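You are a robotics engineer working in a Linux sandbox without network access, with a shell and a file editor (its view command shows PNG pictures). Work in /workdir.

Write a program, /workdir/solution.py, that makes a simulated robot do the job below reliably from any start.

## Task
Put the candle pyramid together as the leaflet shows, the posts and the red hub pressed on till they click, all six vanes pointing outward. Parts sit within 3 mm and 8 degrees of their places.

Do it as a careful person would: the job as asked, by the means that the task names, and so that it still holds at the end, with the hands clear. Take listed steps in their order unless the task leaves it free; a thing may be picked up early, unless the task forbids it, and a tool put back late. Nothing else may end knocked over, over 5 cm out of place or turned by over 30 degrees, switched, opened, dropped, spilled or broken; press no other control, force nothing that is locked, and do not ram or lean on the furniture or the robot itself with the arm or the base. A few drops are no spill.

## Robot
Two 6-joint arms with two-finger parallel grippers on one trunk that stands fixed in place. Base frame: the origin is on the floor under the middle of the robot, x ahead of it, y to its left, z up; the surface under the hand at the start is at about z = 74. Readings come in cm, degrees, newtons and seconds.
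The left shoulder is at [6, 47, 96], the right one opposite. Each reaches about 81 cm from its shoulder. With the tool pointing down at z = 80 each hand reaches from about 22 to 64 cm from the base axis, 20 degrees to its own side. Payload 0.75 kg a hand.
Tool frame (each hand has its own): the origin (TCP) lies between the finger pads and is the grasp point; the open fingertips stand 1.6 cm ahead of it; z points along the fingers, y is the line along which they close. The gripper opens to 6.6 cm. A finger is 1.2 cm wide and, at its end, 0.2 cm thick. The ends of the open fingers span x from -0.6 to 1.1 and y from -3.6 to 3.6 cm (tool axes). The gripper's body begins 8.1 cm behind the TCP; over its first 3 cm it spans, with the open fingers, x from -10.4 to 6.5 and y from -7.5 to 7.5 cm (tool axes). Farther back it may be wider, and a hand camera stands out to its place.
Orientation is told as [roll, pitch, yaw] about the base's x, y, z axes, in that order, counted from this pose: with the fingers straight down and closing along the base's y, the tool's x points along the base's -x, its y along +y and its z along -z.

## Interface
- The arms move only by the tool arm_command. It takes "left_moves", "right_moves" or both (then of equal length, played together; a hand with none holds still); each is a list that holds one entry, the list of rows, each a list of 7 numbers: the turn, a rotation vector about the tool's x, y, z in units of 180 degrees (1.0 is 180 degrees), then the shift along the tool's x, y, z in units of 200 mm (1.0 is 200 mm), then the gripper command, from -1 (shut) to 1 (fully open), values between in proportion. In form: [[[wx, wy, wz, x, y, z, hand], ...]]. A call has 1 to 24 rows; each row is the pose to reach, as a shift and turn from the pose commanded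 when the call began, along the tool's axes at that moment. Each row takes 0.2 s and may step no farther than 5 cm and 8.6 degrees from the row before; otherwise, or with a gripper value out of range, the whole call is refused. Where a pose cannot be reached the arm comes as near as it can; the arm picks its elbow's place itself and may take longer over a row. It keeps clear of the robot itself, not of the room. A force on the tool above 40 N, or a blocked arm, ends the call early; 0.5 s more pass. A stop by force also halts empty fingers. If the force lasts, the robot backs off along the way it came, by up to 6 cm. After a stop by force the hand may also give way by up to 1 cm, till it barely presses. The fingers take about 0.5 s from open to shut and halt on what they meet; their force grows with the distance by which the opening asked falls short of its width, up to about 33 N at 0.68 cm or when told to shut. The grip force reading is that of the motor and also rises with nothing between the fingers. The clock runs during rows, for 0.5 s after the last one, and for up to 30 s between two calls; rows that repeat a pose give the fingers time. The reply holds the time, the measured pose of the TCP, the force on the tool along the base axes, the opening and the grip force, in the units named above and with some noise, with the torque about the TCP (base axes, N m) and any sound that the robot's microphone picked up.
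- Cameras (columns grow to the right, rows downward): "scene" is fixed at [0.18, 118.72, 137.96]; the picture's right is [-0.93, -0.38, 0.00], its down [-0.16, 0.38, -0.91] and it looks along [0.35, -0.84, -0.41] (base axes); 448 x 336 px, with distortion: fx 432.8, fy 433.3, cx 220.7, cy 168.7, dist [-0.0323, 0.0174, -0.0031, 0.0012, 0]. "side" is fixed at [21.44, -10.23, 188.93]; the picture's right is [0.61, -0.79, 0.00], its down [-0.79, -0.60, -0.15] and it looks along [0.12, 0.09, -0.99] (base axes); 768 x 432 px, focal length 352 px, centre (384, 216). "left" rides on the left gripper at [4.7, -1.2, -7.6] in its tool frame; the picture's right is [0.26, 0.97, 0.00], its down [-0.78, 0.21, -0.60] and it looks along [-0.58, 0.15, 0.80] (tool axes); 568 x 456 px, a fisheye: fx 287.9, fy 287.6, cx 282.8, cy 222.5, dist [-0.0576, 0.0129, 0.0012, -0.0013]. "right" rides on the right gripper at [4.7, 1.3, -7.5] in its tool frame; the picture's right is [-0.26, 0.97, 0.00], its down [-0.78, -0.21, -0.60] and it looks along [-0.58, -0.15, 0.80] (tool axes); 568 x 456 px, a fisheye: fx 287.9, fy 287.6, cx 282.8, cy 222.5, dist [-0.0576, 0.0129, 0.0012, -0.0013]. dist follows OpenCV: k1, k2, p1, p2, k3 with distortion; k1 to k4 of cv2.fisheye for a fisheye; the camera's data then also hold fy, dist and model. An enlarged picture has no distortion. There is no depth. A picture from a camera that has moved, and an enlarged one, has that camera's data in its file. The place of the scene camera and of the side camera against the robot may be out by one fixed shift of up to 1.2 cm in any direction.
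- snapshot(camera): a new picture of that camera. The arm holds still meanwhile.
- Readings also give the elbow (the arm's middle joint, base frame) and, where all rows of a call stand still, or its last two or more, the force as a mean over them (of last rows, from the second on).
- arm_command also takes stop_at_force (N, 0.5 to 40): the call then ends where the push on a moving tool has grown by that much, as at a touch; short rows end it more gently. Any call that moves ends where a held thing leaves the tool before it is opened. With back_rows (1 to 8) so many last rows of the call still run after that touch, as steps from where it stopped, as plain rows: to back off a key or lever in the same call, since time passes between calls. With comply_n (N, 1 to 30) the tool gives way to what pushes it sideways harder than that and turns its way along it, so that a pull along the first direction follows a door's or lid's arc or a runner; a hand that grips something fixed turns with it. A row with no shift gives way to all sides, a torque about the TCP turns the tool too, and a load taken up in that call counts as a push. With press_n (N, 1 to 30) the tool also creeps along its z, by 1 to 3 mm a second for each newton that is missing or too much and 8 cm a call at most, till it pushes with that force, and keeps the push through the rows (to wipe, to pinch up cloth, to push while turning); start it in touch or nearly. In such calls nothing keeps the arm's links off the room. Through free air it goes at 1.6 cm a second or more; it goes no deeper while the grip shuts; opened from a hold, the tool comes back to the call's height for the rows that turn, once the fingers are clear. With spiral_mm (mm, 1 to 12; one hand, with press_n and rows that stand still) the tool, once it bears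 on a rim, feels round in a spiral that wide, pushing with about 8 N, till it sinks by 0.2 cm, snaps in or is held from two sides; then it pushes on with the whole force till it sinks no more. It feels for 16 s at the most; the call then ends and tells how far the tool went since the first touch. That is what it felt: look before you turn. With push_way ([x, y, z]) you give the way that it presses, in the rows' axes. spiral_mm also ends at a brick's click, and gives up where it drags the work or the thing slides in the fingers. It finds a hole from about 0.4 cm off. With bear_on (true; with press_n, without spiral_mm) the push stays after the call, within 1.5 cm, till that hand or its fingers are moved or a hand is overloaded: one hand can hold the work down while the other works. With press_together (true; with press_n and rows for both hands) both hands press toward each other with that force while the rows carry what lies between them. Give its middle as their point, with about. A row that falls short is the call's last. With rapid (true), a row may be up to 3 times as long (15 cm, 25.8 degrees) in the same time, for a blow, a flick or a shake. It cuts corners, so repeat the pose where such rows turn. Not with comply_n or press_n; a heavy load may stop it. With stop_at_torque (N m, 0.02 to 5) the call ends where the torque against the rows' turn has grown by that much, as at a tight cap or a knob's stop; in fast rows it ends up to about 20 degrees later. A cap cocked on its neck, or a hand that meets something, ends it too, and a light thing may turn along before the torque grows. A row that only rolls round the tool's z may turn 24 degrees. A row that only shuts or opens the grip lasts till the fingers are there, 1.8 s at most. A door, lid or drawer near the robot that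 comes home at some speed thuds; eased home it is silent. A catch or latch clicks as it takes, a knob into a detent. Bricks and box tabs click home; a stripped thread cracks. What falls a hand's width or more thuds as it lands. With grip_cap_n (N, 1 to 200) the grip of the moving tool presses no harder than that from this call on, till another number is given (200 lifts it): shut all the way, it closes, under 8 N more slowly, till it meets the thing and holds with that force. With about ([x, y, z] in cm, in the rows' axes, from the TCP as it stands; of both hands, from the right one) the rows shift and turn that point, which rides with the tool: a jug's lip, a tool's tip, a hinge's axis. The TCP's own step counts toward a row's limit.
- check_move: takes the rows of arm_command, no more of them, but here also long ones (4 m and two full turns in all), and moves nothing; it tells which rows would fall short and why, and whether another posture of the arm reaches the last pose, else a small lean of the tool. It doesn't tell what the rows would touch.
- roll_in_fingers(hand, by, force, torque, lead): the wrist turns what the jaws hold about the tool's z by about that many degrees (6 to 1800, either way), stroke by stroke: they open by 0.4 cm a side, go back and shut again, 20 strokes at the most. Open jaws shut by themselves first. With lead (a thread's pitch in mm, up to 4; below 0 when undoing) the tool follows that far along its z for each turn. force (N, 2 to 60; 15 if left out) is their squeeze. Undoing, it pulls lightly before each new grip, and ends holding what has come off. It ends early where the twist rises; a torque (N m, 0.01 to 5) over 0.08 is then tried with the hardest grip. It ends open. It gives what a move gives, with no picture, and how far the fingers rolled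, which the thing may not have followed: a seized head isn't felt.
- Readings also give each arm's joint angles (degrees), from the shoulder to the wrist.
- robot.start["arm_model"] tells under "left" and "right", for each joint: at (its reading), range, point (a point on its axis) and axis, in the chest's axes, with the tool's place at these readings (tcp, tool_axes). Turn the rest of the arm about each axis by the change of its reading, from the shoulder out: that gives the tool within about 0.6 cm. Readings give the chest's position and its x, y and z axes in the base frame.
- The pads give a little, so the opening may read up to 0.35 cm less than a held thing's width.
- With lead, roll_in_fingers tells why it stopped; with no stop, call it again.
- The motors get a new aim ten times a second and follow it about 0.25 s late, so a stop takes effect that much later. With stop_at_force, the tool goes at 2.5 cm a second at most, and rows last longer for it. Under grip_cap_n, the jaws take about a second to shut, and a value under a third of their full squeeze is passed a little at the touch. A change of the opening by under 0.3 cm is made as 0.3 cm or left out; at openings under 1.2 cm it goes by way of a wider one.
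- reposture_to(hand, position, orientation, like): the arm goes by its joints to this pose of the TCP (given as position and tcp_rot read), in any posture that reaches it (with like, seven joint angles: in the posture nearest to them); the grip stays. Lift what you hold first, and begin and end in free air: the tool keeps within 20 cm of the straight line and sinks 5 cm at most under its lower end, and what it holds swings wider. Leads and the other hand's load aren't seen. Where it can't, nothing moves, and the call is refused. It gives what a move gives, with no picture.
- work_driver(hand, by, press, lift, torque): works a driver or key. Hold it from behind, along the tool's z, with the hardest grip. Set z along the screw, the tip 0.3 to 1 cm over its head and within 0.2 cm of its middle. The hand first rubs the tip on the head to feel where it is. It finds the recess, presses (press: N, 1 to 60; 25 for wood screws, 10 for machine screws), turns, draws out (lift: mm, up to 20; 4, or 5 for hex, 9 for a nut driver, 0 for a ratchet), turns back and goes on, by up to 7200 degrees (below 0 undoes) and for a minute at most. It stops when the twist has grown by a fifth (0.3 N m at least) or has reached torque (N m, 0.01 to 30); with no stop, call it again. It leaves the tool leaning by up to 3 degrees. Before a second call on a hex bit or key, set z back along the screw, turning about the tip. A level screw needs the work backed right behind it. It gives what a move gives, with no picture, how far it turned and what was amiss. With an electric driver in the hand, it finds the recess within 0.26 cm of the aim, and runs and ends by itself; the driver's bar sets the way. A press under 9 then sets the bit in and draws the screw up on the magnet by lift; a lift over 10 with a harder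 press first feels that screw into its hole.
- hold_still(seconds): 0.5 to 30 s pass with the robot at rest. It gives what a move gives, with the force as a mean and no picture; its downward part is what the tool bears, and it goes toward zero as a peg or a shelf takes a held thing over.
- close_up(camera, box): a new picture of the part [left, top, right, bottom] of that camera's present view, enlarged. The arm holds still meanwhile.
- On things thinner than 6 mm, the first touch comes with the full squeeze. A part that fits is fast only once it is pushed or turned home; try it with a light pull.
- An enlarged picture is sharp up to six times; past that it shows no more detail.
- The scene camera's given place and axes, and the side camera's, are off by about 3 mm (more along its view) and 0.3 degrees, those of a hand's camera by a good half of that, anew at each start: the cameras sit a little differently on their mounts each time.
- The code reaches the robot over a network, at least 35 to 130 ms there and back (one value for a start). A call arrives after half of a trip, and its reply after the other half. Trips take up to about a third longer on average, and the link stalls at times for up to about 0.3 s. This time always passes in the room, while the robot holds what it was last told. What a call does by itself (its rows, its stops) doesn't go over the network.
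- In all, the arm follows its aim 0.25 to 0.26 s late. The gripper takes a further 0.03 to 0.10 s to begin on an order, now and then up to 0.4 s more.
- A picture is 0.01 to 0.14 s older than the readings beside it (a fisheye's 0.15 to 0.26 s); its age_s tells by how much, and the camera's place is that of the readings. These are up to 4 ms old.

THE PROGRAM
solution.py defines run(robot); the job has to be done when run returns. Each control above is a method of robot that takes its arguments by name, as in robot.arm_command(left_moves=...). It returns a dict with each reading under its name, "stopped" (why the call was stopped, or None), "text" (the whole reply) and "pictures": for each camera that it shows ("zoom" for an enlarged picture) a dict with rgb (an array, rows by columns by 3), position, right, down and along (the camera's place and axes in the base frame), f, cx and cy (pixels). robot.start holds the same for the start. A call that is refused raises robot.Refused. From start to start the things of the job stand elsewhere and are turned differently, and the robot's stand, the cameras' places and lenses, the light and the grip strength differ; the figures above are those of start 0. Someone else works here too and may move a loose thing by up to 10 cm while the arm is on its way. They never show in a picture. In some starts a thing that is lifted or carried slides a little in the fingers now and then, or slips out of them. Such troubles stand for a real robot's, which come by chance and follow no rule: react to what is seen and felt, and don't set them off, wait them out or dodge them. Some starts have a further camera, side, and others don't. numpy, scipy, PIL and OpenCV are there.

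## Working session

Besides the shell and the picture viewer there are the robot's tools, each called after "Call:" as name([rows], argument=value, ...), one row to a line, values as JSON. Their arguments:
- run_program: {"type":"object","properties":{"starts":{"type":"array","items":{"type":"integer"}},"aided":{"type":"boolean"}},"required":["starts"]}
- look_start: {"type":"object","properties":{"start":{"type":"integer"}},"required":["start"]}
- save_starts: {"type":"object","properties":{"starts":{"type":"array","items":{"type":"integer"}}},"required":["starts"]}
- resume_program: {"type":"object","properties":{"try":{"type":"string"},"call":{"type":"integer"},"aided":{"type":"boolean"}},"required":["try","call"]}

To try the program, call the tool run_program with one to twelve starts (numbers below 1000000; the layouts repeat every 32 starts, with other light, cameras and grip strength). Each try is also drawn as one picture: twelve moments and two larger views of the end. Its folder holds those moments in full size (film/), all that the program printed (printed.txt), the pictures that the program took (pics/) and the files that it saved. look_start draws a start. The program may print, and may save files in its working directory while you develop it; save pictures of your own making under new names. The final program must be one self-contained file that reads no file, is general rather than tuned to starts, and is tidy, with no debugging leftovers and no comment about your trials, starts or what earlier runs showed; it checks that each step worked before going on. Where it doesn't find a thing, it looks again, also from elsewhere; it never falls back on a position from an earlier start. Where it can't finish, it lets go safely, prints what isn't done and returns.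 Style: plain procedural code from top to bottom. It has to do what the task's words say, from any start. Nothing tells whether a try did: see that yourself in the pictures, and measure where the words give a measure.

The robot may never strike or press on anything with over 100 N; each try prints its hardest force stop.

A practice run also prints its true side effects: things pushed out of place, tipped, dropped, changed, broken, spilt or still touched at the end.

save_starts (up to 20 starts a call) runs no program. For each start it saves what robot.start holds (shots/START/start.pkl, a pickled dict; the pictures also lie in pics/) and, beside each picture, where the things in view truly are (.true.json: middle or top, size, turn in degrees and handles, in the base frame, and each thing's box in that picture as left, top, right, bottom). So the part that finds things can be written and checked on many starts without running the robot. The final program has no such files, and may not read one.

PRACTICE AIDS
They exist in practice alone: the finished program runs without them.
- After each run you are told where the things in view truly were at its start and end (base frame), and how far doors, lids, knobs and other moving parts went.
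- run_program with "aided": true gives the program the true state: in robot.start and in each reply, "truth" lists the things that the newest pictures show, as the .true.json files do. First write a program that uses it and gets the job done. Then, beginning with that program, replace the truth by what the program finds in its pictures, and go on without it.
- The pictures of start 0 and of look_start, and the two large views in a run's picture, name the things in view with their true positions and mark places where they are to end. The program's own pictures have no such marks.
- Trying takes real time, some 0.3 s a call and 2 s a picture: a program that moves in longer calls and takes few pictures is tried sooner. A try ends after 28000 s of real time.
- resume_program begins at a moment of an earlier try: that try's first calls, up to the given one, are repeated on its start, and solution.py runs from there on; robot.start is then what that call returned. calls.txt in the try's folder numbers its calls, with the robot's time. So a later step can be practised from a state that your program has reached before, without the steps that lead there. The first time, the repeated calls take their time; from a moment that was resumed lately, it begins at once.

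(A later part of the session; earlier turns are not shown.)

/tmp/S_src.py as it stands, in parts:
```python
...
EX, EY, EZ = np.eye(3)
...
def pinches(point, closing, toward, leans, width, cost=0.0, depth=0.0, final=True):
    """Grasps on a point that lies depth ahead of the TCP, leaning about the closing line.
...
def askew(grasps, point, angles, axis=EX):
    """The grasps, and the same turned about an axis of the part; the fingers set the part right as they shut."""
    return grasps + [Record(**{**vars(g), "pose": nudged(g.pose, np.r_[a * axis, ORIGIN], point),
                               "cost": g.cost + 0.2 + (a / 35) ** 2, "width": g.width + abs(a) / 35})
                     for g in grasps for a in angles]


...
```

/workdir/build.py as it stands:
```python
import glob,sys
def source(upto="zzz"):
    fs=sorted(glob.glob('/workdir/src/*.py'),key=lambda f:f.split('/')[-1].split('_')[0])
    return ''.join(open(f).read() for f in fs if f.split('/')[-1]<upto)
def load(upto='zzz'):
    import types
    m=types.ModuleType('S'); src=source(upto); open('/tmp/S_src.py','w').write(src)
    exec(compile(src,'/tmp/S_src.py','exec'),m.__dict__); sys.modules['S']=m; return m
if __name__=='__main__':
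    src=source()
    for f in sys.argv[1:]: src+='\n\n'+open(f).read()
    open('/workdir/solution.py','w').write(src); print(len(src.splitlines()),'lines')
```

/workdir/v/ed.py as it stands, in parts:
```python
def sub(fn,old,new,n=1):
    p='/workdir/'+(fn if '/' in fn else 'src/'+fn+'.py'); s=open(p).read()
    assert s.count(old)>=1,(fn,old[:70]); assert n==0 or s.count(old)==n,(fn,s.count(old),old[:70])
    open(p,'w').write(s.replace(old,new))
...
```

```bash
cd /workdir && cat src/d_parts.py src/h_plan.py src/j_act.py
```

```text
# ------------------------------------------------------------------- the kit
# Each part's origin lies on the face with which it sits on the part below; z points up.

TABLE_HEIGHT, BASE_TOP = 74.0, 2.4
POST_HEIGHT, DISC_TOP, SHAFT_RING, HUB_TOP = 13.45, 1.6, 17.2, 1.4
PITCH = spin(31.5 * EX)


def pin(length):
    return [(0, -length), (0.15, -length), (0.3, 0.25 - length), (0.3, 0)]


def base_shape():
    cup = joined(turned([(1.65, 0), (1.65, 0.21), (1.065, 0.21), (1.065, 1.5), (0.7, 1.5)], "brass", (3,)),
                 round_hole(0.7, 1.5))
    disc = turned([(0, -1.82), (10.86, -1.82), (10.98, -1.7), (10.98, -0.12), (10.86, 0), (0, 0)], "brown")
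    return joined(disc, around(round_hole(0.358, 0), 7.2, 3), around(cup, 8.8, 3, 60),
                  turned([(1.2, 0), (1.2, 0.4), (0, 0.4)], "brass"), round_hole(0.342, 0.4))


def turntable_shape():
    ring, top = SHAFT_RING, 18.3
    return joined(turned(pin(1.4) + [(1.38, 0), (1.38, 0.4)], "brass"),
                  turned([(1.38, 0.4), (4.9, 0.4), (5, 0.5), (5, 1.5), (4.9, DISC_TOP), (0, DISC_TOP)], "white"),
                  around(round_hole(0.33, DISC_TOP), 3.3, 3),
                  turned([(0.79, DISC_TOP), (0.79, 4.55), (0.245, 4.55)], "wood", (1,)),
                  turned([(0.245, 4.55), (0.245, ring - 0.2)], "steel"),
                  turned([(0.245, ring - 0.2), (0.38, ring - 0.2), (0.38, ring), (0.245, ring)], "brass"),
                  turned([(0.245, ring), (0.245, top - 0.25), (0.13, top), (0, top)], "steel"))


def tree_shape():
    return joined(turned(pin(1.0) + [(0.75, 0), (0.75, 0.8)], "wood"),
                  turned([(0.75, 0.8), (1.34, 0.8), (1.34, 1.1), (0.93, 2.45), (1.14, 2.45), (1.14, 2.7), (0.7, 4.0),
                          (0.85, 4.0), (0.85, 4.2), (0.1, 5.8), (0, 5.8)], "green"))


def post_shape():
    half = pin(1.34) + [(0.9, 0), (0.9, 1.85), (0.59, 2.5), (0.78, 3.63)]
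    bands = [circle(0.92, z + 0.115 * side, (1, 0), (0, side), "red", 2) for z in (0.965, POST_HEIGHT - 0.965) for side in (-1, 1)]
    return joined(turned(half + [(r, POST_HEIGHT - z) for r, z in half[::-1]], "wood", (4, 11)), shape(bands))


def crown_shape():
    rim = [(0, -1.33), (7.87, -1.11), (8.38, -0.6), (8.38, 0.6), (7.87, 1.11), (0, 1.33)]
    limb = joined(slab(rim, 0, 1.0, "brown"), placed(round_hole(0.34, 1.0), frame(7.2 * EX)))
    return joined(around(limb, 0, 3), turned([(1.25, 1.0), (1.25, 2.6), (0, 2.6)], "brown", (1,)), round_hole(0.52, 2.6))


def hub_shape():
    return joined(turned([(0, 0), (4.18, 0), (4.3, 0.12), (4.3, 1.28), (4.18, HUB_TOP), (0, HUB_TOP)], "red", (3,)),
                  around(square_hole(0.71, HUB_TOP), 3.2, 6),
                  turned([(1.09, HUB_TOP), (1.09, 2.98), (0.35, 3.55), (0.65, 3.95), (0.08, 4.52), (0, 4.52)], "brass"))


def vane_shape():
    half = [(1.2, 0.69), (7.64, 2.12), (8.16, 1.9), (8.38, 1.39)]
    blade = slab([(x, -y) for x, y in half] + half[::-1], -0.1, 0.1, "wood")
    stem = placed(turned([(0.32, 0.57), (0.32, 1.83), (0, 1.83)], "wood"), spin(90 * EY))
    return joined(slab(oblong(0.66, 0.66), -1.2, 0, "wood", 0.05), slab(oblong(1.13, 1.13), 0, 1.96, "wood", 0.12),
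                  placed(joined(blade, stem), frame(1.18 * EZ) @ PITCH))


def candle_shape():
    return turned([(0, 0), (0.58, 0), (0.675, 0.1), (0.675, 6.6), (0.15, 7.3), (0, 7.3)], "red")


def leaflet_shape():
    """The leaning board with its stand; the origin is the middle of its lower edge."""
    stand = block([(x, y, z) for y in (-12, 12) for x, z in ((2, 0), (LEAF[0], LEAF[1] - 2), (28, 0))], "white")
    board = block([(x + dx, y, z) for y in (-21, 21) for x, z in ((0, 0.3), LEAF) for dx in (0, 0.3)], "white")
    return shape([board.edges], [], np.concatenate([board.pieces, stand.pieces]), board.corners + stand.corners)


LEAF = (14.6, 26.0)
SHAPES = {"base": base_shape(), "turntable": turntable_shape(), "tree": tree_shape(), "post": post_shape(),
          "crown": crown_shape(), "hub": hub_shape(), "vane": vane_shape(), "candle": candle_shape(),
          "leaflet": leaflet_shape(), "wide rack": slab(oblong(16.4, 3), 0, 1.7, "rack"),
          "long rack": slab(oblong(18.9, 2.2), 0, 1.8, "rack")}
MIDDLES = {"base": ORIGIN, "turntable": 3 * EZ, "tree": 2.4 * EZ, "post": 6.7 * EZ, "crown": EZ, "hub": EZ,
           "vane": np.array([3.0, 0, 1.1]), "candle": 3.6 * EZ, "leaflet": 2 * EX + 3 * EZ, "wide rack": EZ, "long rack": EZ}


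def ring(radius, z, count, first=0.0):
    return [spin((first + 360 * k / count) * EZ) @ frame([radius, 0, z]) for k in range(count)]


# In the leaflet's order: what each part sits on, its seats there, and how deep it goes in.
STEPS = {
    "turntable": Record(parent="base", seats=ring(0, 0.4, 1), depth=1.4),
    "tree": Record(parent="turntable", seats=ring(3.3, DISC_TOP, 3), depth=1.0),
    "post": Record(parent="base", seats=ring(7.2, 0, 3), depth=1.33),
    "crown": Record(parent="base", seats=ring(0, POST_HEIGHT, 1), depth=1.35),
    "hub": Record(parent="turntable", seats=ring(0, SHAFT_RING, 1), depth=1.1),
    "vane": Record(parent="hub", seats=ring(3.2, HUB_TOP, 6), depth=1.2),
    "candle": Record(parent="base", seats=ring(8.8, 0.21, 3, 60), depth=1.29),
}


def first_of(world, kind):
    return next((part for part in world.parts if part.kind == kind), None)


def is_loose(part):
    return part.kind != "base" and not part.parent and not part.holder


def is_seated(part):
    return part is not None and (part.kind == "base" or part.parent is not None)


def riders(world, carrier):
    """All parts that sit on the carrier, directly or not."""
    return [rider for part in world.parts if part.parent is carrier for rider in [part] + riders(world, part)]


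def free_seats(world, kind):
    taken = [part.seat[:3, 3] for part in world.parts if part.kind == kind and part.parent]
    return [seat for seat in STEPS[kind].seats if all(norm(seat[:3, 3] - spot) > 1 for spot in taken)]


# ------------------------------------------------------------ choosing grasps

def pinches(point, closing, toward, leans, width, cost=0.0, depth=0.0, final=True):
    """Grasps on a point that lies depth ahead of the TCP, leaning about the closing line.

    pose is the tool in the part's frame as it comes, shut as it holds; a final grasp can put the part in."""
    grasps = []
    for lean in leans:
        z = turn(lean * np.asarray(closing)) @ toward
        for y in (closing, -closing):
            x = np.cross(y, z)
            T = frame(point - depth * z - 0.1 * x, np.stack([x, y, z], 1))
            grasps.append(Record(pose=T, shut=T, width=width, cost=cost + 0.8 * (x[2] > 0.2), final=final))
            grasps[-1].plain = grasps[-1]
    return grasps


def upright_pinches(spots, leans):
    return [g for height, width, cost, depth in spots for lean in leans
            for g in pinches(height * EZ, EY, -EZ, [lean], width, cost + height * np.sin(np.radians(lean)) ** 2 / 8, depth)]


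def askew(grasps, point, angles, axis=EX):
    """The grasps, and the same turned about an axis of the part; the fingers set the part right as they shut."""
    return grasps + [Record(**{**vars(g), "pose": nudged(g.pose, np.r_[a * axis, ORIGIN], point),
                               "cost": g.cost + 0.2 + (a / 35) ** 2, "width": g.width + abs(a) / 35})
                     for g in grasps for a in angles]


def vane_pinches():
    """On the head's sides, for putting it in; on the peg, the head's length or the blade, for picking it up."""
    head, peg, middle = 1.05 * EZ, -0.55 * EZ, 0.38 * EZ
    sideways = [*range(30, 151, 15), *range(-150, -29, 15)]
    grasps = askew(pinches(head, EY, -EZ, range(-60, 61, 15), 1.2, 0, 0.8), head, (-25, -13, 13, 25))
    grasps += askew(pinches(peg, EX, EZ, range(-135, 136, 15), 0.66, 1.0, 1.3, False), peg, (-30, -15, 15, 30), EZ)
    grasps += askew(pinches(middle, EZ, EX, sideways, 3.2, 1.5, 1.3, False), middle, (-14, 14))
    across, normal = PITCH[:3, 1], PITCH[:3, 2]
    for along, out in ((4.8, 0.4), (6.8, 1.0)):
        for sign in (1, -1):
            point = along * EX + 1.18 * EZ - sign * out * across
            grasps += askew(pinches(point, normal, sign * across, sign * np.arange(-60, 81, 20), 0.25, 0.3, 0.6, False),
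                            point, (-45, -33, -18, 18, 33, 45))
    for along, width in ((4.5, 3.1), (7.3, 4.2)):
        grasps += pinches(along * EX + 1.18 * EZ, across, normal, np.add(sideways, 90), width, 2.0, 1.1, False)
    return grasps


LEANS = (0, 15, 25, 35, 45, 55, 65, 75, 85, 95, 110, 130, 150, 180)
GRASPS = {
    "turntable": upright_pinches([(13.5, 0.5, 0, 0), (10, 0.5, 0.2, 0), (3.6, 1.6, 1, 0.8)], LEANS),
    "tree": upright_pinches([(2.7, 2.3, 0, 0), (2.7, 2.3, 0.6, 0.9), (4.1, 1.7, 1, 0.7)], LEANS),
    "post": upright_pinches([(9.3, 1.6, 0, 0), (6.5, 1.6, 0, 0), (12.4, 1.8, 0.6, 0), (4.3, 1.6, 0.5, 0),
                             (9.3, 1.6, 1, 1.0), (4.3, 1.6, 1.2, 1.0), (12.4, 1.8, 1.4, 0.9)], LEANS),
    "crown": [g for along in (3.3, 5) for g in pinches(along * EX + 0.55 * EZ, EY, -EZ, range(-180, 180, 10), 2.4, 0, 1.3)],
    "hub": upright_pinches([(2.35, 2.2, 0, 0.9)], LEANS[:7])
    + askew(pinches(3.3 * EY + 0.7 * EZ, EZ, -EY, (-40, 0, 40), 1.4, 1, 0.6, False), 3.3 * EY + 0.7 * EZ, (-20, 20)),
    "vane": vane_pinches(),
    "candle": upright_pinches([(5.3, 1.35, 0, 0), (5.5, 1.35, 0.7, 1.1), (2.2, 1.35, 1.2, 1.1)], LEANS),
}
HANDLES = {"turntable": upright_pinches([(13.5, 0.5, 0, 0), (10, 0.5, 0.2, 0)], LEANS[:9]),
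           "hub": upright_pinches([(3.95, 1.3, 0, 1.1)], LEANS[:9]),
           "base": upright_pinches([(1.05, 2.1, 0, 1.2)], LEANS[:7])}
SPINS = {"base": 15, "turntable": 15, "tree": 15, "post": 15, "crown": 120, "hub": 15, "vane": 360, "candle": 10}
HOVER = {"turntable": 2.4, "tree": 2.0, "post": 2.4, "crown": 6.3, "hub": 2.2, "vane": 2.2, "candle": 2.5}
CLICKING = ("post", "hub")
BACK = 5.0


def spins(kind):
    return np.array([spin(a * EZ) for a in range(0, 360, SPINS[kind])])


def open_span(width, room=2.0):
    return min(width + room, FULL_OPENING)


def backed(T, distance):
    return shifted(T, -distance * T[:3, 2])


def stance_cost(room, arm, q, span, rise):
    """What it costs in nearness to things to come in along the fingers to q, and to rise from there."""
    T, cost = links(arm.shoulder, q)[2], 0.0
    for pose, wanted in ((T, 0.7), (backed(T, BACK / 2), 1.2), (backed(T, BACK), 1.8), (shifted(T, rise * EZ), 1.2)):
        near = nearest_posture(arm, pose, q)
        if near is None or abs(near - q).max() > 45 or abs(near[4]) < 8 or near[2] < 18:
            return np.inf
        least = arm_gap(room, arm, near, span)
        if least < 0.03:
            return np.inf
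        cost += 1.5 * max(1 - least / wanted, 0) ** 2
    return cost


def push_cost(arm, poses):
    """What it costs that a push with a leaning tool twists the soft wrist."""
    lean, out = HAND_LENGTH * poses[:, :2, 2], unit(poses[:, :2, 3] - arm.shoulder[:2])
    return 0.07 * abs((lean * out).sum(1)) + 0.25 * abs((lean * out[:, ::-1] * [1, -1]).sum(1))


def best_stance(room, arm, poses, span, rise, limit=np.inf, pushing=False):
    """The cheapest of the tool poses, with its posture and cost."""
    q, strain = easiest_postures(arm.shoulder, poses)
    strain = strain + pushing * push_cost(arm, poses)
    best = Record(cost=np.inf)
    for k in np.argsort(strain):
        if strain[k] + 0.05 >= min(best.cost, limit):
            break
        cost = strain[k] + stance_cost(room, arm, q[k], span, rise)
        if cost < best.cost:
            best = Record(cost=cost, pose=poses[k], q=q[k], index=k)
    return best


for kind, grasps in GRASPS.items():
    grasps[:] = [g for g in grasps if all(
        gap(hand_solid(round(open_span(g.width, 1.2), 1)), backed(g.pose, back), SOLIDS[kind].cloud) > 0.1
        for back in (0, 1.5, 3))]


# ------------------------------------------------------------- getting around

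SIGHT = unit([-0.26, 0, 0.96])
VIEW_TURNS = np.array([tool_turn(tilt, heading, roll) for heading in range(-180, 180, 12)
                       for roll, tilts in ((0, (-10, 5, 20, 35, 50, 62)), (180, (20, 35, 50, 65, 80))) for tilt in tilts])


def go(world, arm, goal, span=None):
    """Takes the arm round everything to a posture. Where the wrist is straight, it goes by its joints."""
    span = arm.span if span is None else span
    width = arm.opening if arm.load else max(span, arm.opening)
    path = next(filter(None, (route(world, arm, goal, width, margin) for margin in (2.0, 1.3, 0.7))), None)
    if path is None:
        other = other_arm(world, arm)
        return not other.load and not is_parked(other) and goal is not arm.rest and park(world, other) and go(world, arm, goal, span)
    pending = []
    for a, b in zip([arm.q, *path], path):
        steps = np.linspace(a, b, 60)
        straight = np.flatnonzero(abs(steps[:, 4]) < 8)
        if len(straight):
            entry, way_out = steps[max(straight[0] - 1, 0)], steps[min(straight[-1] + 1, 59)]
            if straight[0] and follow(arm, pending + [entry], rest=0, span=span):
                return False
            if any(anchor(arm, q) for q in np.linspace(entry, way_out, int(travel(arm, entry, way_out) / 15) + 2)[1:]):
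                return False
            pending = []
        pending.append(b)
    return not follow(arm, pending, span=span)


def glide(arm, T, pace, free=True):
    """Moves the tool straight to T."""
    path = straight_path(arm, arm.q, T)
    return "out of reach" if path is None else follow(arm, path, pace, free=free)


def is_parked(arm):
    return travel(arm, arm.q, arm.rest) < 3


def park(world, arm):
    return is_parked(arm) or go(world, arm, arm.rest)


def make_way(world, arm, q):
    """Parks the other arm if it is idle and near to the posture q of this one."""
    other = other_arm(world, arm)
    apart = cKDTree(arm_cloud(other, other.q, 0)[::8]).query(arm_cloud(arm, q, 0)[::8])[0].min()
    if apart < 10 and not other.load:
        park(world, other)


def viewpoint(world, arm, points, dip, distances=(17, 21, 27), shown=()):
    """A posture from which the arm's camera sees the points, looking down by about dip."""
    focus, room = points.mean(0), room_for(world, arm)
    sights = np.tile(VIEW_TURNS @ SIGHT, (len(distances), 1))
    eyes = focus - sights * np.repeat(distances, len(VIEW_TURNS))[:, None]
    poses = np.tile(np.eye(4), (len(eyes), 1, 1))
    poses[:, :3, :3] = np.tile(VIEW_TURNS, (len(distances), 1, 1))
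    poses[:, :3, 3] = eyes - poses[:, :3, :3] @ arm.mount[:3, 3]
    q, costs = easiest_postures(arm.shoulder, poses)
    costs = 0.5 * costs + norm(eyes - focus, axis=1) / 8 + ((np.degrees(np.arcsin(-sights[:, 2])) - dip) / 14) ** 2
    costs += np.nan_to_num(norm(q - arm.q, axis=1)) / 200
    other = other_arm(world, arm)
    pieces = np.concatenate([hand_solid(round(other.opening, 1)).planes @ inv(other.pose)]
                            + [SOLIDS[p.kind].planes @ inv(pose_of(p)) for p in world.parts if p not in shown])
    ahead = Record(table=room.table, cloud=apply(shifted(other.pose, -4 * EZ), hand_solid(3).cloud).astype(np.float32))
    best, goal = np.inf, None
    for k in np.argsort(costs):
        if costs[k] >= best:
            break
        cost = costs[k] + 6 * hidden(points, eyes[k], pieces).mean()
        if cost < best and min(arm_gap(r, arm, q[k], FULL_OPENING, arm.load) for r in (room, ahead)) > 2.4:
            best, goal = cost, q[k]
    return goal


def watch(world, arm, points, dip, distances=(17, 21, 27), shown=()):
    """Takes an arm to where its camera sees the points."""
    goal = viewpoint(world, arm, points, dip, distances, shown)
    return goal is not None and go(world, arm, goal, None if arm.load else FULL_OPENING)
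```

```bash
cd /workdir && cat src/o_mend.py src/p_job.py src/h2_ways.py
```

```text
# ------------------------------------------------------------ when things go wrong

def views_of(views, part):
    """The nearest views that have the part in them."""
    spot = apply(pose_of(part), MIDDLES[part.kind])
    showing = [view for view in views if in_sight(view, project(view, spot), 25)]
    return sorted(showing, key=lambda view: norm(view.pose[:3, 3] - spot))[:6]


def find_base_again(world, views):
    base, spot = first_of(world, "base"), spot_base(views)
    if spot is not None:
        base.pose = shifted(base.pose, (spot - base.pose)[:3, 3] * [1, 1, 0])
        found = refit(world, views_of(views, base), base, (1, 1, 8, 1, 1, 0.2), 0, 60)
        if found.sure:
            base.pose, base.lost = found.pose, False


def seat_if_home(world, part):
    """A part that counts as loose but is seen in a free seat counts as seated."""
    carrier = first_of(world, STEPS[part.kind].parent)
    for seat in free_seats(world, part.kind) if is_seated(carrier) else []:
        off = inv(pose_of(carrier) @ seat) @ part.pose
        lean = angle(off[:3, 2], EZ) if part.kind in ROUND else min(norm(turn_of(off @ T)) for T in spins(part.kind))
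        if is_home(part.kind, norm(off[:2, 3]), abs(off[2, 3]), lean):
            part.parent, part.seat = carrier, seat @ spin(turn_of(off)[2] * (part.kind in ROUND) * EZ)


def check_known(world, views):
    """Fits the known parts in the views. Loose ones that are gone count as lost; returns the doubtful seated ones."""
    base, doubtful = first_of(world, "base"), []
    if base.lost:
        find_base_again(world, views)
    for part in [base] + [p for kind in STEPS for p in world.parts if p.kind == kind and not p.holder]:
        seeing = views_of(views, part)
        if len(seeing) < 2:
            continue
        carries = part.kind in ("base", "turntable", "hub") and not is_loose(part)
        found = refit(world, seeing, part, (4, 4, 6, 0.5, 0.5, 0.4), 0, 180 * carries * (part is not base))
        if found.count < 60:
            continue
        off = norm(apply(found.pose, found.pivot) - apply(pose_of(part), found.pivot))
        there = found.score > (LEAST_SCORE[part.kind] if part.lost and is_loose(part) else 0.33) and off < (0.6 if part.parent else 2)
        if there and (carries or is_loose(part)):
            believe(world, part, found.pose)
        part.lost = not there and not part.parent
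        if there and is_loose(part):
            seat_if_home(world, part)
        if part.parent and not there:
            doubtful.append(part)
    return doubtful


def look_closer(world, parts):
    """Looks at seated parts from near by; those that are not home count as loose again."""
    for part in parts:
        if part.parent:
            sits_well(world, part, [])


def look_for_lost(world):
    """Looks for what is lost: near where it was, then farther round. What stays lost is forgotten."""
    spots = np.array([pose_of(part)[:3, 3] for part in world.parts if part.lost] or [TABLE_SPOTS.mean(0)])
    apart = norm((TABLE_SPOTS[:, None] - spots)[..., :2], axis=2).min(1)
    views = []
    for radius, count in ((14, 4), (28, 6), (200, 10)):
        if any(part.lost for part in world.parts) or radius > 100:
            for arm in free_arms(world, spots[0])[:1 if radius < 20 else 2]:
                views += tour(world, arm, TABLE_SPOTS[apart < radius], count, (26, 42), [])
            look_closer(world, check_known(world, views))
            if take_stock(world, views) and not any(part.lost for part in world.parts):
                break
    world.parts = [part for part in world.parts if not (part.lost and is_loose(part))]
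    for part in world.parts:
        part.lost = False


def set_down(world, arm):
    """Lays the held part on a free spot of the mat. Returns whether it did."""
    part, room, count = arm.load, room_for(world, arm), 3000
    turns = np.array([tool_turn(*a) for a in world.chance.uniform((-10, -180, -180), (70, 180, 180), (count, 3))])
    poses = np.array([frame(ORIGIN, R @ part.grip[:3, :3]) for R in turns])
    poses[:, :2, 3] = world.chance.uniform(world.mat[0] + 8, np.minimum(world.mat[1] - 8, 62), (count, 2))
    poses[:, 2, 3] = world.table + 0.25 - (poses[:, 2, :3] @ SOLIDS[part.kind].corners.T).min(1)
    tools = poses @ inv(part.grip)
    q, strain = easiest_postures(arm.shoulder, tools)
    costs = strain + poses[:, 2, :3] @ MIDDLES[part.kind] + poses[:, 2, 3] + norm(tools[:, :3, 3] - arm.pose[:3, 3], axis=1) / 40
    costs -= np.minimum(cKDTree(room.cloud).query(poses[:, :3, 3])[0], 14) / 5
    for k in np.argsort(costs)[:np.isfinite(costs).sum()]:
        if gap(SOLIDS[part.kind], poses[k], room.cloud) >= FAR and stance_cost(room, arm, q[k], open_span(arm.opening), 4) < 1.5:
            if not go(world, arm, nearest_posture(arm, shifted(tools[k], 4 * EZ), q[k])) or glide(arm, tools[k], 1.0, free=False):
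                return False
            part.pose, part.holder, part.lost, arm.load = pose_of(part), None, True, None
            let_go(arm)
            return True
    return False


def missing_clicks(world):
    seated = sum(part.kind in CLICKING and part.parent is not None for part in world.parts)
    return seated - sum(arm.clicks for arm in world.arms.values())


def press_again(world):
    """Presses once more on what is likeliest to lack its click; on a post by way of the crown, once that is on."""
    part = min((p for p in world.parts if p.kind in CLICKING and p.parent), key=lambda p: p.pressed)
    part.pressed += 1
    top, turns = part, spins(part.kind)
    if part.kind == "post" and not free_seats(world, "crown"):
        top = first_of(world, "crown")
        turns = [spin((bearing_of(part.seat[:3, 3]) - bearing_of(top.seat[:3, 0])) * EZ)]
    grasps = [turned_grasp(grasp, T) for grasp in GRASPS[top.kind] if grasp.final for T in turns]
    poses, span = pose_of(top) @ np.array([grasp.pose for grasp in grasps]), open_span(max(grasp.width for grasp in grasps))
    stance, arm = min(((best_stance(room_of(world), arm, poses, span, 0, pushing=True), arm) for arm in world.arms.values()),
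                      key=lambda pair: pair[0].cost)
    if stance.cost < np.inf and reach_for(world, arm, top, grasps[stance.index], stance.q):
        set_fingers(arm, 0, 5)
        press_home(world, top, arm, [arm])
        let_go(arm)


def inspect(world):
    """Looks at the finished pyramid from all round. Returns whether every part is still in its place."""
    base = first_of(world, "base")
    points = apply(base.pose, [polar(8, bearing, z) for bearing in range(0, 360, 60) for z in (3, 19)])
    views = [view for arm in world.arms.values() for view in tour(world, arm, points, 4, (27, 40), [])]
    look_closer(world, check_known(world, views))
    return not any(free_seats(world, kind) for kind in STEPS)


# ------------------------------------------------------------------ the job

PATIENCE = 32


def seats_to_fill(world, kind):
    """The free seats; of the posts' seats the farthest, since a post is in the way of those behind it."""
    seats, base = free_seats(world, kind), first_of(world, "base")
    return [max(seats, key=lambda seat: (base.pose @ seat)[0, 3])] if kind == "post" else seats


def next_way(world, kind):
    """The part to go on with, and what to do with it."""
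    search, held = new_search(world, kind, seats_to_fill(world, kind)), [part for part in world.parts if part.holder]
    if held:
        return Record(**vars(way_on(search, held[0].holder, hold_of(held[0]), 2)), part=held[0])
    return way_up(search, [part for part in world.parts if part.kind == kind and is_loose(part)])


def work_on(world, kind):
    """Takes the next step toward one more part of the kind in its place. A step that fails counts as dearer from then on."""
    way = next_way(world, kind)
    if np.isinf(way.cost):
        if not any(arm.load and set_down(world, arm) for arm in world.arms.values()):
            for part in world.parts:
                part.lost |= part.kind == kind and is_loose(part)
    elif way.by:
        swung = swing(world, first_of(world, STEPS[kind].parent), way.by)
        world.spoiled["swing"] = world.spoiled.get("swing", 0) + (0.3 if swung else 2)
    elif not {"pick": pick, "pass": hand_over, "place": place}[way.act](world, way.part, way):
        world.spoiled[way.key] = world.spoiled.get(way.key, 0) + 1


def cup_strain(world, base_pose):
    """How hard it is for the hands to get at the three cups from the side."""
    tools = np.array([frame(polar(8.8, 0, 5.5), tool_turn(tilt, heading))
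                      for tilt in (65, 75, 85) for heading in range(120, 241, 15)])
    return sum(min(easiest_postures(arm.shoulder, base_pose @ spin(a * EZ) @ tools)[1].min(initial=10)
                   for arm in world.arms.values()) for a in (60, 180, 300))


def turn_base(world):
    """Turns the bare base so that no cup lies behind the pyramid, where no hand would get at it."""
    base = first_of(world, "base")
    for _ in range(4):
        costs = {by: cup_strain(world, base.pose @ spin(by * EZ)) + abs(by) / 40 for by in range(-60, 61, 5)}
        by = min(costs, key=costs.get)
        if costs[by] < costs[0] - 1.5:
            swing(world, base, by)
        if base.lost:
            look_for_lost(world)


def next_step(world):
    """Does what is next. Returns how much of the patience that takes if it leads nowhere, or 0 if all is done."""
    holding = [arm for arm in world.arms.values() if arm.load and still_held(world, arm)]
    due = [kind for kind in STEPS if free_seats(world, kind)]
    if any(part.lost and not (holding and is_loose(part)) for part in world.parts):
        look_for_lost(world)
    elif holding and is_seated(first_of(world, STEPS[holding[0].load.kind].parent)):
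        work_on(world, holding[0].load.kind)
    elif holding:
        set_down(world, holding[0])
    elif missing_clicks(world) > 0 and any(p.kind in CLICKING and p.parent and p.pressed < 2 for p in world.parts):
        press_again(world)
    elif not due:
        return 0 if inspect(world) else 1
    elif any(part.kind == due[0] and not part.parent for part in world.parts):
        work_on(world, due[0])
    else:
        look_for_lost(world)
        return 8
    return 1


def assemble(world):
    """Works through the leaflet till all is in place, or till many steps in a row have led nowhere."""
    most, patience, effort = 0, PATIENCE, 1
    while patience > 0 and effort:
        effort = next_step(world)
        seated = len(riders(world, first_of(world, "base")))
        patience -= effort
        if seated > most:
            most, patience, world.spoiled = seated, PATIENCE, {}


def finish(world):
    """Lays down what is still held, takes the hands away and tells what is not done."""
    for arm in world.arms.values():
        if arm.load and not any(set_down(world, arm) for _ in range(3)):
            print("The", arm.side, "hand found no room to lay down the", arm.load.kind)
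    for arm in 2 * list(world.arms.values()):
        park(world, arm)
    undone = [f"{len(free_seats(world, kind))} x {kind}" for kind in STEPS if free_seats(world, kind)]
    undone += [f"{missing_clicks(world)} x click"] * (missing_clicks(world) > 0)
    print("Not done: " + ", ".join(undone) if undone else "The pyramid is put together.")


def run(robot):
    world = new_world(robot)
    if survey(world):
        turn_base(world)
        assemble(world)
    else:
        print("The base was not found.")
    finish(world)


# ------------------------------------------------- planning a part's way to its seat

HAND_OVER_COST, SET_DOWN_COST = 3.0, 14.0
MEETING_SPOTS = np.array([(x, y, z) for x in (31, 38) for y in (-12, 0, 12) for z in (90, 98, 107)], float)
MEETINGS = np.array([frame(MEETING_SPOTS[k % len(MEETING_SPOTS)], R)
                     for k, R in enumerate(Rotation.random(6000, random_state=0).as_matrix())])
NO_WAY, BY_THE_TABLE = Record(cost=np.inf), Record(cost=SET_DOWN_COST, by=0)


def new_search(world, kind, seats):
    """What the planning for a kind of part keeps at hand. A setting is a turn of the rotor, with its cost."""
    carrier, middle = first_of(world, STEPS[kind].parent), first_of(world, "base").pose[:3, 3]
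    moving = [p for p in world.parts if p.holder or p.kind == kind and is_loose(p) and norm(p.pose[:3, 3] - middle) < 12]
    spots = np.array([seat @ turned_by for seat in seats for turned_by in spins(kind)])
    search = Record(world=world, kind=kind, spots=spots, settings=[], known={}, least={})
    for by in [0] + [30, -30, 60, -60, 90, -90, 120, -120, 150, -150, 180] * (kind in ("tree", "vane")):
        turn_in_mind(world, carrier, by)
        cost = (1.5 + abs(by) / 60 + world.spoiled.get("swing", 0)) * (by != 0)
        search.settings.append(Record(by=by, cost=cost, room=room_of(world, moving), goals=pose_of(carrier) @ spots))
        turn_in_mind(world, carrier, -by)
    goals, costs = (np.array([getattr(s, name) for s in search.settings]) for name in ("goals", "cost"))
    for arm in world.arms.values():
        least = {g: (easiest_postures(arm.shoulder, goals @ g.shut)[1].min(1) + costs).min()
                 for g in GRASPS[kind] if g.final and g.plain is g}
        search.least[arm] = np.array([least.get(g.plain, np.inf) for g in GRASPS[kind]])
    return search


def way_in(search, arm, hold, limit):
    """How an arm can put the part into a seat as it holds it, and by how much the rotor has to be turned for that."""
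    best, key = NO_WAY, (arm.side, "place")
    for setting in search.settings if hold.final else []:
        effort = setting.cost + search.world.spoiled.get(key, 0)
        stance = best_stance(setting.room, arm, setting.goals @ hold.shut, open_span(hold.width, 1), HOVER[search.kind],
                             min(best.cost, limit) - effort, search.kind in CLICKING)
        if effort + stance.cost < best.cost:
            best = Record(cost=effort + stance.cost, act="place", key=key, by=setting.by, stance=stance,
                          seat=search.spots[stance.index])
    return best


@lru_cache(100000)
def hands_apart(first, second, turned_by):
    """Whether two hands on one part keep clear of each other as one comes and the other goes."""
    second = turned_grasp(second, spin(turned_by * EZ))
    for staying, moving in ((first, second), (second, first)):
        cloud = apply(staying.shut, hand_solid(round(staying.width, 1)).cloud).astype(np.float32)
        hand = hand_solid(round(open_span(moving.width), 1))
        if any(gap(hand, backed(moving.shut, back), cloud) < 0.7 for back in (0, BACK / 2, BACK)):
            return False
    return True


def meeting(search, giver, hold, grasp, limit):
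    """The postures of both arms for a hand-over."""
    taker, room = other_arm(search.world, giver), search.settings[0].room
    poses = MEETINGS @ frame(-MIDDLES[search.kind])
    (giving, first), (taking, second) = (easiest_postures(a.shoulder, poses @ g.shut)
                                         for a, g in ((giver, hold), (taker, grasp)))
    costs = 0.5 * (first + second) + (MEETINGS[:, 2, 3] - 90) / 40
    for k in np.argsort(costs)[:40]:
        if costs[k] >= limit:
            break
        sides = ((giver, giving[k], hold, taker, taking[k]), (taker, taking[k], grasp, giver, giving[k]))
        if all(stance_cost(room, arm, q, FULL_OPENING, 0) == 0
               and arm_gap(Record(cloud=arm_cloud(other, beside, 0), table=0), arm, q, g.width) > 0.3
               for arm, q, g, other, beside in sides):
            if body_gap(room, SOLIDS[search.kind], poses[k]) > 2:
                return Record(cost=costs[k], giving=giving[k], taking=taking[k])
    return NO_WAY


def way_on(search, arm, hold, passes, limit=np.inf):
    """The cheapest way from a hold to a seat, with up to so many hand-overs."""
    best, searched = search.known.get((arm, hold, passes), (NO_WAY, -np.inf))
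    if best.cost < searched or limit <= searched:
        return best
    best, other = way_on(search, arm, hold, 0, limit) if passes else way_in(search, arm, hold, limit), other_arm(search.world, arm)
    if passes:
        grasps, turns = GRASPS[search.kind], range(0, 360, max(45, SPINS[search.kind]))
        least = np.minimum(search.least[other], HAND_OVER_COST + search.least[arm].min() if passes > 1 else np.inf)
        facing = np.array([g.shut[:3, 2] for g in grasps]) @ np.transpose([hold.shut[:3, 2] @ turn(a * EZ) for a in turns])
        costs = [g.cost + search.world.spoiled.get((other.side, g), 0) if g.plain is g else np.inf for g in grasps]
        efforts = HAND_OVER_COST + np.array(costs)[:, None] + 0.4 * facing
        bounds = efforts + least[:, None]
        for k, t in zip(*np.unravel_index(np.argsort(bounds, None), bounds.shape)):
            allowed = min(best.cost - 0.5, limit, 18)
            if bounds[k, t] >= allowed:
                break
            if hands_apart(hold, grasps[k], turns[t]):
                rest = way_on(search, other, grasps[k], passes - 1, allowed - efforts[k, t])
                if efforts[k, t] + rest.cost < allowed:
                    grasp = turned_grasp(grasps[k], spin(turns[t] * EZ))
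                    place = meeting(search, arm, hold, grasp, allowed - efforts[k, t] - rest.cost)
                    if place.cost < np.inf:
                        best = Record(cost=efforts[k, t] + rest.cost + place.cost, act="pass", key=(other.side, grasps[k]),
                                      by=rest.by, grasp=grasp, meeting=place)
    search.known[arm, hold, passes] = best, limit
    return best


def turned_grasp(grasp, turned_by):
    return Record(**{**vars(grasp), "pose": turned_by @ grasp.pose, "shut": turned_by @ grasp.shut})


def pick_options(search, part):
    """The grasps on a loose part, each with the least that its whole way can cost.

    Where room is short, a grasp may be taken with a narrower opening or a little higher.
    A part that is stuck in its seat has to be drawn out as it was put in."""
    world, grasps, options = search.world, GRASPS[part.kind], []
    stuck = norm(search.settings[0].goals[:, :3, 3] - part.pose[:3, 3], axis=1).min() < STEPS[part.kind].depth
    room = room_of(world, [part])
    room.table = min(room.table, corners_of(part)[:, 2].min()) - 0.05
    poses = part.pose @ spins(part.kind) @ np.array([g.pose for g in grasps])[:, None]
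    for arm in world.arms.values():
        passed = HAND_OVER_COST + min(search.least[other_arm(world, arm)].min(), HAND_OVER_COST + search.least[arm].min())
        passed = min(passed, SET_DOWN_COST)
        strains = easiest_postures(arm.shoulder, poses)[1].min(1)
        for grasp, tools, strain, least in zip(grasps, poses, strains, np.minimum(search.least[arm], passed)):
            low = tools[:, 2, 3].min() < room.table + 4
            variants = [(0, 0), (0.9, 0)] + [(0, 0.3), (0.9, 0.3), (0.5, 0.6)] * int(low)
            for narrower, higher in variants if grasp.final or not stuck else []:
                effort = grasp.cost + world.spoiled.get((part, arm.side, grasp), 0) + 1.5 * narrower + 3 * higher
                options.append(Record(bound=effort + strain + least, effort=effort, least=least, part=part, room=room, arm=arm,
                                      grasp=grasp, width=grasp.width - narrower, tools=tools, higher=higher))
    return options


def way_up(search, parts):
    """The cheapest way for one of the loose parts; it begins with picking it up.

    From a tight spot, a part may have to be set down in the open to be taken in another way."""
    best = NO_WAY
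    for o in sorted((option for part in parts for option in pick_options(search, part)), key=lambda option: option.bound):
        allowed = best.cost - 0.3 - o.effort
        if o.bound - o.effort >= allowed:
            break
        stance = best_stance(o.room, o.arm, frame(o.higher * EZ) @ o.tools, open_span(o.width), 3, allowed - o.least)
        if stance.cost + o.least < allowed:
            rest = way_on(search, o.arm, o.grasp.plain, 2, min(allowed - stance.cost, SET_DOWN_COST))
            rest = rest if rest.cost < SET_DOWN_COST else BY_THE_TABLE
            if stance.cost + rest.cost < allowed:
                grasp = turned_grasp(o.grasp, spins(search.kind)[stance.index])
                grasp.width = o.width
                best = Record(cost=o.effort + stance.cost + rest.cost, act="pick", key=(o.part, o.arm.side, o.grasp), by=rest.by,
                              part=o.part, arm=o.arm, grasp=grasp, stance=stance)
    return best
```

```bash
cd /workdir && cat v/dev.py; cat v/x2.py; cat v/t23.py; cat /tmp/q.py; cat v/ed.py 2>/dev/null
```

```text
np.set_printoptions(precision=2,suppress=True,linewidth=200)
import pickle as _pk, time as _tm, os as _os, re as _re
class Trace:
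    def __init__(s,robot,n=0): s._r=robot; s.start=robot.start; s.Refused=robot.Refused; s.n=n; s.t=0; s.last=None
    def __getattr__(s,name):
        f=getattr(s._r,name)
        def g(**k):
            s.n+=1
            try: r=f(**k)
            except s.Refused as e: say('    REFUSED',name,str(e)[:150]); raise
            s.t=r.get('time_s',s.t); s.last=r
            extra=[l for l in r.get('text','').split('\n') if _re.search('click|thud|crack|sound|heard|slid|left the',l)]
            if r.get('stopped') or extra: say('   ',name,'STOP=%s'%str(r.get('stopped'))[:110],[e[:60] for e in extra if e[:7]!='stopped'])
            return r
        return g
DBG=Record(saved=-1,n=0,moves=[],robot=None)
_log=open('log.txt','w')
def say(*a): print('[%d %.0fs]'%(DBG.robot.n,DBG.robot.t),*a,flush=True,file=_log)
def snap(tag,view,items=()):
    im=view.rgb[:,:,::-1].copy()
    for S,T in items:
        E=seen_edges(view,S,T,most=1500)
        for p in E.pixels.round().astype(int): im[p[1]:p[1]+2,p[0]:p[0]+1]=(255,60,255)
    DBG.n+=1; cv2.putText(im,'%d %s'%(DBG.n,tag),(4,20),0,0.65,(0,255,255),2); cv2.imwrite('d%03d_%s.jpg'%(DBG.n,tag.split()[0]),im,[1,85])
_look=look; _looks=open('looks.txt','w')
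def look(arm,*a,**k):
    v=_look(arm,*a,**k); print(__import__('json').dumps([arm.side,v.joints.tolist(),v.opening]),file=_looks,flush=True); return v
_follow=follow
def follow(arm,path,*a,**k):
    s=_follow(arm,path,*a,**k)
    if s: say('follow:',s,arm.q-path[-1])
    return s
_refit=refit
def refit(world,views,part,*a,**k):
    t=_tm.time(); old=pose_of(part); f=_refit(world,views,part,*a,**k); m=MIDDLES[part.kind]
    snap('%s %.2f n%d'%(part.kind,f.score,f.count),views[-1],[(SHAPES[part.kind],f.pose)])
    say('  d%d fit'%DBG.n,part.kind,views[-1].arm.side[0],'%.2f n%d'%(f.score,f.count),'turn',turn_of(f.pose@inv(old)).round(1),'shift',apply(f.pose,m)-apply(old,m),'%.1fs'%(_tm.time()-t))
    return f
_settle=settle
def settle(arm,point,*a,**k):
    f=arm.force; m=point-arm.pose[:3,3]; r=_settle(arm,point,*a,**k); say('  settle',(100*m).round(),f.round(),'->',(100*(point-arm.pose[:3,3])).round(),arm.force.round()); return r
_go=go
def go(world,arm,goal,*a,**k):
    r=_go(world,arm,goal,*a,**k)
    if not r: say('go failed',arm.side,arm.q,goal)
    return r
def save(world):
    arms=list(world.arms.values()); keep=[(a.robot,a.reply) for a in arms]; r=world.robot
    if r.n==DBG.saved: return
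    for a in arms: a.robot=None; a.reply=None
    world.robot=None; lens=[a.lens for a in arms]; DBG.saved=r.n
    for a in arms: a.lens={**a.lens,'rgb':np.zeros(a.lens['rgb'].shape[:2]+(0,),np.uint8)}
    class P(_pk.Pickler):
        def reducer_override(s,o):
            if isinstance(o,Record): return (__import__('argparse').Namespace,(),o.__dict__)
            return NotImplemented
    with open('ck_%d_%.1f.pkl'%(r.n,r.t),'wb') as f: P(f).dump((world,r.n))
    for a,(x,y),l in zip(arms,keep,lens): a.robot,a.reply,a.lens=x,y,l
    world.robot=r
def restore(robot):
    class U(_pk.Unpickler):
        def find_class(s,m,n): return Record if n=='Namespace' else super().find_class(m,n)
    import glob
    st=robot.hold_still(seconds=0.5); t=st['time_s']; best=None
    for f in sorted(glob.glob('/workdir/runs/*/ck_*.pkl')):
        dt=abs(float(f.split('_')[-1][:-4])-t)
        if dt<40:
            world,n=U(open(f,'rb')).load()
            d=sum(norm(a.read[:3,3]-st[a.side+'_position']) for a in world.arms.values())+dt/100
            if best is None or d<=best[0]: best=(d,world,n,f)
    d,world,n,f=best; print('restored',f,round(d,2),t)
    robot=DBG.robot=world.robot=Trace(robot,n+1); robot.t=t
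    for a in world.arms.values(): a.robot=robot; a.reply=st; take_reading(a,st); a.aim=None
    world.spoiled={}
    if 'patch' in globals(): patch(world)
    return world
def logged(name,fmt):
    f=globals()[name]
    def g(*a,**k):
        t=_tm.time(); r=f(*a,**k); say(name,fmt(r,*a),'(%.0fs)'%(_tm.time()-t)); return r
    globals()[name]=g
def _w(w): return 'cost %.1f %s by %d'%(w.cost,w.act,w.by)+(' %s tilt %d w%.1f/%.1f at %s'%(w.arm.side,angle(w.stance.pose[:3,2],-EZ),w.grasp.width,w.grasp.plain.width,w.part.pose[:2,3].round()) if w.act=='pick' else ' tilt %d'%angle(w.stance.pose[:3,2],-EZ) if w.act=='place' else ' w%.1f'%w.grasp.width)
for _n in ('pick','hand_over','place'): logged(_n,lambda r,W,p,w:'%s %s open %s clicks %d'%(p.kind,r,[a.opening for a in W.arms.values()],sum(a.clicks for a in W.arms.values())))
logged('swing',lambda r,W,p,by:'%s %d %s'%(p.kind,by,r))

def quiet(name,report):
    f=globals()[name]
    def g(world,part,seat,*a,**k):
        global look,refit
        vs=[]; fs=[]; lk,rf=look,refit
        def look(*a,**k): vs.append(lk(*a,**k)); return vs[-1]
        def refit(*a,**k): fs.append(_refit(*a,**k)); return fs[-1]
        try: r=f(world,part,seat,*a,**k)
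        finally: look,refit=lk,rf
        for v in vs: snap(name[4:],v,[(x.shape,x.pose) for x in fs]+([(SHAPES[part.kind],pose_of(part))] if len(fs)==1 else []))
        t=tip_of(part.kind); sc=' '.join('%.2f/%d'%(x.score,x.count) for x in fs)
        if r is None: say('  d%d'%DBG.n,name[4:],'NOT SEEN',part.kind,sc)
        elif name=='see_seat': say('  d%d'%DBG.n,'seat',part.kind,len(vs),sc,(100*(apply(pose_of(part),t)-apply(r,t))).round(),turn_of(pose_of(part)@inv(r)).round(1))
        else: say('  d%d'%DBG.n,'amiss',part.kind,sc,(100*r.aside[:2]).round(),'h %d lean %.1f'%(100*r.height,r.lean))
        return r
    globals()[name]=g
quiet('see_seat',0); quiet('see_amiss',0)
_push=push_down
def push_down(arm,start,point,force,aside=ORIGIN):
    r=_push(arm,start,point,force,aside); say('    push',force,(100*aside[:2]).round(),'read',(100*(arm.pose-links(arm.shoulder,start)[2])[:3,3]).round(),(arm.q-start).round(1),np.round(arm.reply.get(arm.side+'_mean force',arm.force),1)); return r

logged('next_way',lambda r,W,k:'== %s %s'%(k,_w(r) if r.cost<np.inf else 'NO WAY'))
logged('look_for_lost',lambda r,W:'parts %d'%len(W.parts))
logged('set_down',lambda r,W,a:str(r)); logged('inspect',lambda r,W:str(r)); logged('sits_well',lambda r,W,p,*a:'%s %s'%(p.kind,r))
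logged('take_stock',lambda r,W,v:'%s views %d %s'%(r,len(v),' '.join('%s%s'%(p.kind[:4],'?'*p.lost) for p in W.parts if is_loose(p) and (p.lost or not r))))
logged('tune_by_base',lambda r,W,*a:'%s table %.2f %s'%(None if r is None else r[:3,3],W.table,W.tuning.reshape(2,12)[:,:6].ravel()))
logged('press_again',lambda r,W:'missing %d'%missing_clicks(W))
_next_step=next_step
def next_step(world):
    save(world); n=sum(p.parent is not None for p in world.parts)
    if n>DBG.most: DBG.most,DBG.since=n,DBG.robot.t
    if _os.path.exists('/workdir/STOP') or DBG.stop(world) or DBG.robot.t-DBG.since>DBG.patience: raise SystemExit
    return _next_step(world)
DBG.stop=lambda world:False; DBG.most=-1; DBG.patience=420
def run(robot):
    import resource,traceback
    try:
        if 'arm_model' not in robot.start or robot.start.get('time_s',1)>0: world=restore(robot)
        else:
            DBG.robot=Trace(robot); world=new_world(DBG.robot)
            if not survey(world): print('NO BASE'); return
            for p in world.parts: say('  :',p.kind,p.pose[:3,3].round(1),p.pose[:3,2].round(2))
            save(world); say('surveyed; MB',resource.getrusage(0).ru_maxrss//1024)
        if not any(p.parent or p.holder for p in world.parts): turn_base(world)
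        assemble(world); finish(world); say('end; MB',resource.getrusage(0).ru_maxrss//1024)
    except SystemExit: print('stopped by request at',DBG.most,'parts')
    except Exception: print(traceback.format_exc()[-1500:])
def finish(world): pass
def where(arm):
    r=arm.robot.snapshot(camera='scene'); return [t['centre'] for t in r.get('truth',[]) if 'tree' in t['name']]
def assemble(world):
    arm=world.arms['left']; print('shut',arm.opening,arm.reply[arm.side+'_grasp_force'],where(arm))
    r=arm.robot.close_up(camera='left',box=[134,10,434,310])
    up=arm.read[:3,:3].T@EZ
    r=arm.robot.arm_command(left_moves=[[[0,0,0,*(up*min(k,5)*0.7/20).tolist(),-1] for k in range(1,8)]]); print(r['stopped'],r['left_opening'])
    for _ in range(4): print(arm.robot.t,where(arm)); arm.robot.hold_still(seconds=0.5)
# can loose vanes be picked wherever they lie?
from sv import *
from t20 import pickable
from t22 import seen
from multiprocessing import Pool
def job(n):
    r=seen[n]; W=next(w for w in map(loadw,cks(r)) if is_seated(first_of(w,'hub')) or n==12); rng=np.random.default_rng(n)
    if n==12: return []
    vanes=[p for p in W.parts if p.kind=='vane']; W.parts=[p for p in W.parts if p not in vanes[1:]]; p=vanes[0]
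    start=room_of(W,[p]); s=new_search(W,'vane',free_seats(W,'vane')); res=[]; sh=W.arms['right'].shoulder
    while len(res)<int(sys.argv[1]):
        k=rng.integers(3); up=unit([(0.07,-0.96,0.26),(0.15,-0.99,0.01),(-0.03,-0.54,0.84)][k]); yaw=rng.uniform(0,360); R=turn(yaw*EZ)@align(up,EZ)
        m=W.mat[0]+[rng.uniform(2,50),rng.uniform(1.5,34)]; d=norm(m-sh[:2])
        if d<60 and rng.random()<0.75 and m[1]>W.mat[0][1]+5: continue
        T=frame([*m,0],R)@frame(-MIDDLES['vane']); T[2,3]+=W.table+0.03-apply(T,SOLIDS['vane'].corners)[:,2].min()
        if gap(SOLIDS['vane'],T,start.cloud)<0.05 or d>73: continue
        p.pose=T; res.append((n,k,*m,d,wrap(bearing_of(T[:3,0])-bearing_of(m-sh[:2])),m[1]-W.mat[0][1],pickable(s,p)))
    return res
if __name__=='__main__':
    t=time.time(); res=np.array(sum(Pool(8).map(job,sorted(seen)),[])); np.save('/tmp/t23.npy',res); bad=np.isinf(res[:,-1])
    for lo,hi in ((0,60),(60,64),(64,67),(67,70),(70,73)):
        s=(res[:,4]>=lo)&(res[:,4]<hi); print(lo,hi,['%d/%d'%(bad[s&(res[:,1]==k)].sum(),(s&(res[:,1]==k)).sum()) for k in range(3)])
    if bad.sum()<60: print(res[bad][:,:7].round().astype(int).tolist())
    print('%.0fs'%(time.time()-t))
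from sv import *
print(len(GRASPS['vane']),sum(g.plain.width==1.13 for g in GRASPS['vane']))
W=ck('032_start9',638); t=time.time(); w=next_way(W,'vane'); print(w.cost,w.part.pose[:3,3],w.grasp.plain.width,w.grasp.width,angle(w.stance.pose[:3,2],-EZ),w.stance.q,time.time()-t)
def sub(fn,old,new,n=1):
    p='/workdir/'+(fn if '/' in fn else 'src/'+fn+'.py'); s=open(p).read()
    assert s.count(old)>=1,(fn,old[:70]); assert n==0 or s.count(old)==n,(fn,s.count(old),old[:70])
    open(p,'w').write(s.replace(old,new))
def func(fn,name,new):
    import re
    p='/workdir/'+(fn if '/' in fn else 'src/'+fn+'.py'); s=open(p).read()
    m=re.search(r'^def %s\(.*?(?=\n\n\n|\n*\Z)'%name,s,re.S|re.M); assert m,name
    s=s[:m.start()]+new.strip('\n')+s[m.end():] if new.strip() else s[:m.start()-3]+s[m.end():]
    open(p,'w').write(s)
```

```bash
cd /workdir && cat > /tmp/e.py <<'EOF'
from ed import *
sub('h_plan','''    grasps += askew(pinches(middle, EZ, EX, sideways, 3.2, 1.5, 1.3, False), middle, (-14, 14))
''','''    grasps += askew(pinches(middle, EZ, EX, sideways, 3.2, 1.5, 1.3, False), middle, (-14, 14))
    grasps += askew(pinches(1.18 * EZ, EX, -EZ, range(-45, 46, 15), 1.13, 2.5, 2.05, False), 1.6 * EZ, (-15, 15), EY)
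''')
EOF
./py /tmp/e.py && python3 build.py v/dev.py && ./py /tmp/q.py && timeout 560 ./py v/t23.py 50
```

```text
2603 lines
798 16
15.941208168087803 [ 74.69 -29.5   74.55] 1.13 1.13 32.85951903132383 [  15.24   64.21   46.09   -4.08   37.   -164.22] 3.024698495864868
0 60 ['0/115', '0/129', '0/165']
60 64 ['0/41', '1/53', '1/60']
64 67 ['3/22', '1/29', '2/30']
67 70 ['1/29', '1/19', '3/23']
70 73 ['1/10', '3/13', '3/12']
[[1, 1, 72, -21, 71, 116, 28], [2, 0, 74, -33, 69, 130, 21], [6, 2, 68, -21, 67, 33, 34], [9, 0, 77, -31, 73, 138, 13], [9, 2, 72, -18, 72, 136, 26], [9, 1, 77, -37, 72, 105, 8], [9, 1, 71, -43, 65, 101, 2], [10, 2, 68, -16, 70, 131, 33], [10, 2, 71, -21, 71, -46, 28], [11, 0, 69, -24, 67, -175, 31], [11, 0, 66, -23, 65, -55, 32], [11, 2, 70, -22, 69, -114, 33], [11, 0, 66, -21, 66, -109, 34], [11, 1, 63, -22, 62, 86, 33], [13, 2, 67, -26, 64, 110, 28], [13, 2, 67, -27, 65, 105, 27], [13, 2, 66, -27, 63, 120, 27], [14, 1, 69, -17, 70, -12, 33], [14, 1, 71, -21, 70, 125, 29], [15, 2, 72, -17, 72, 137, 33]]
33s
```

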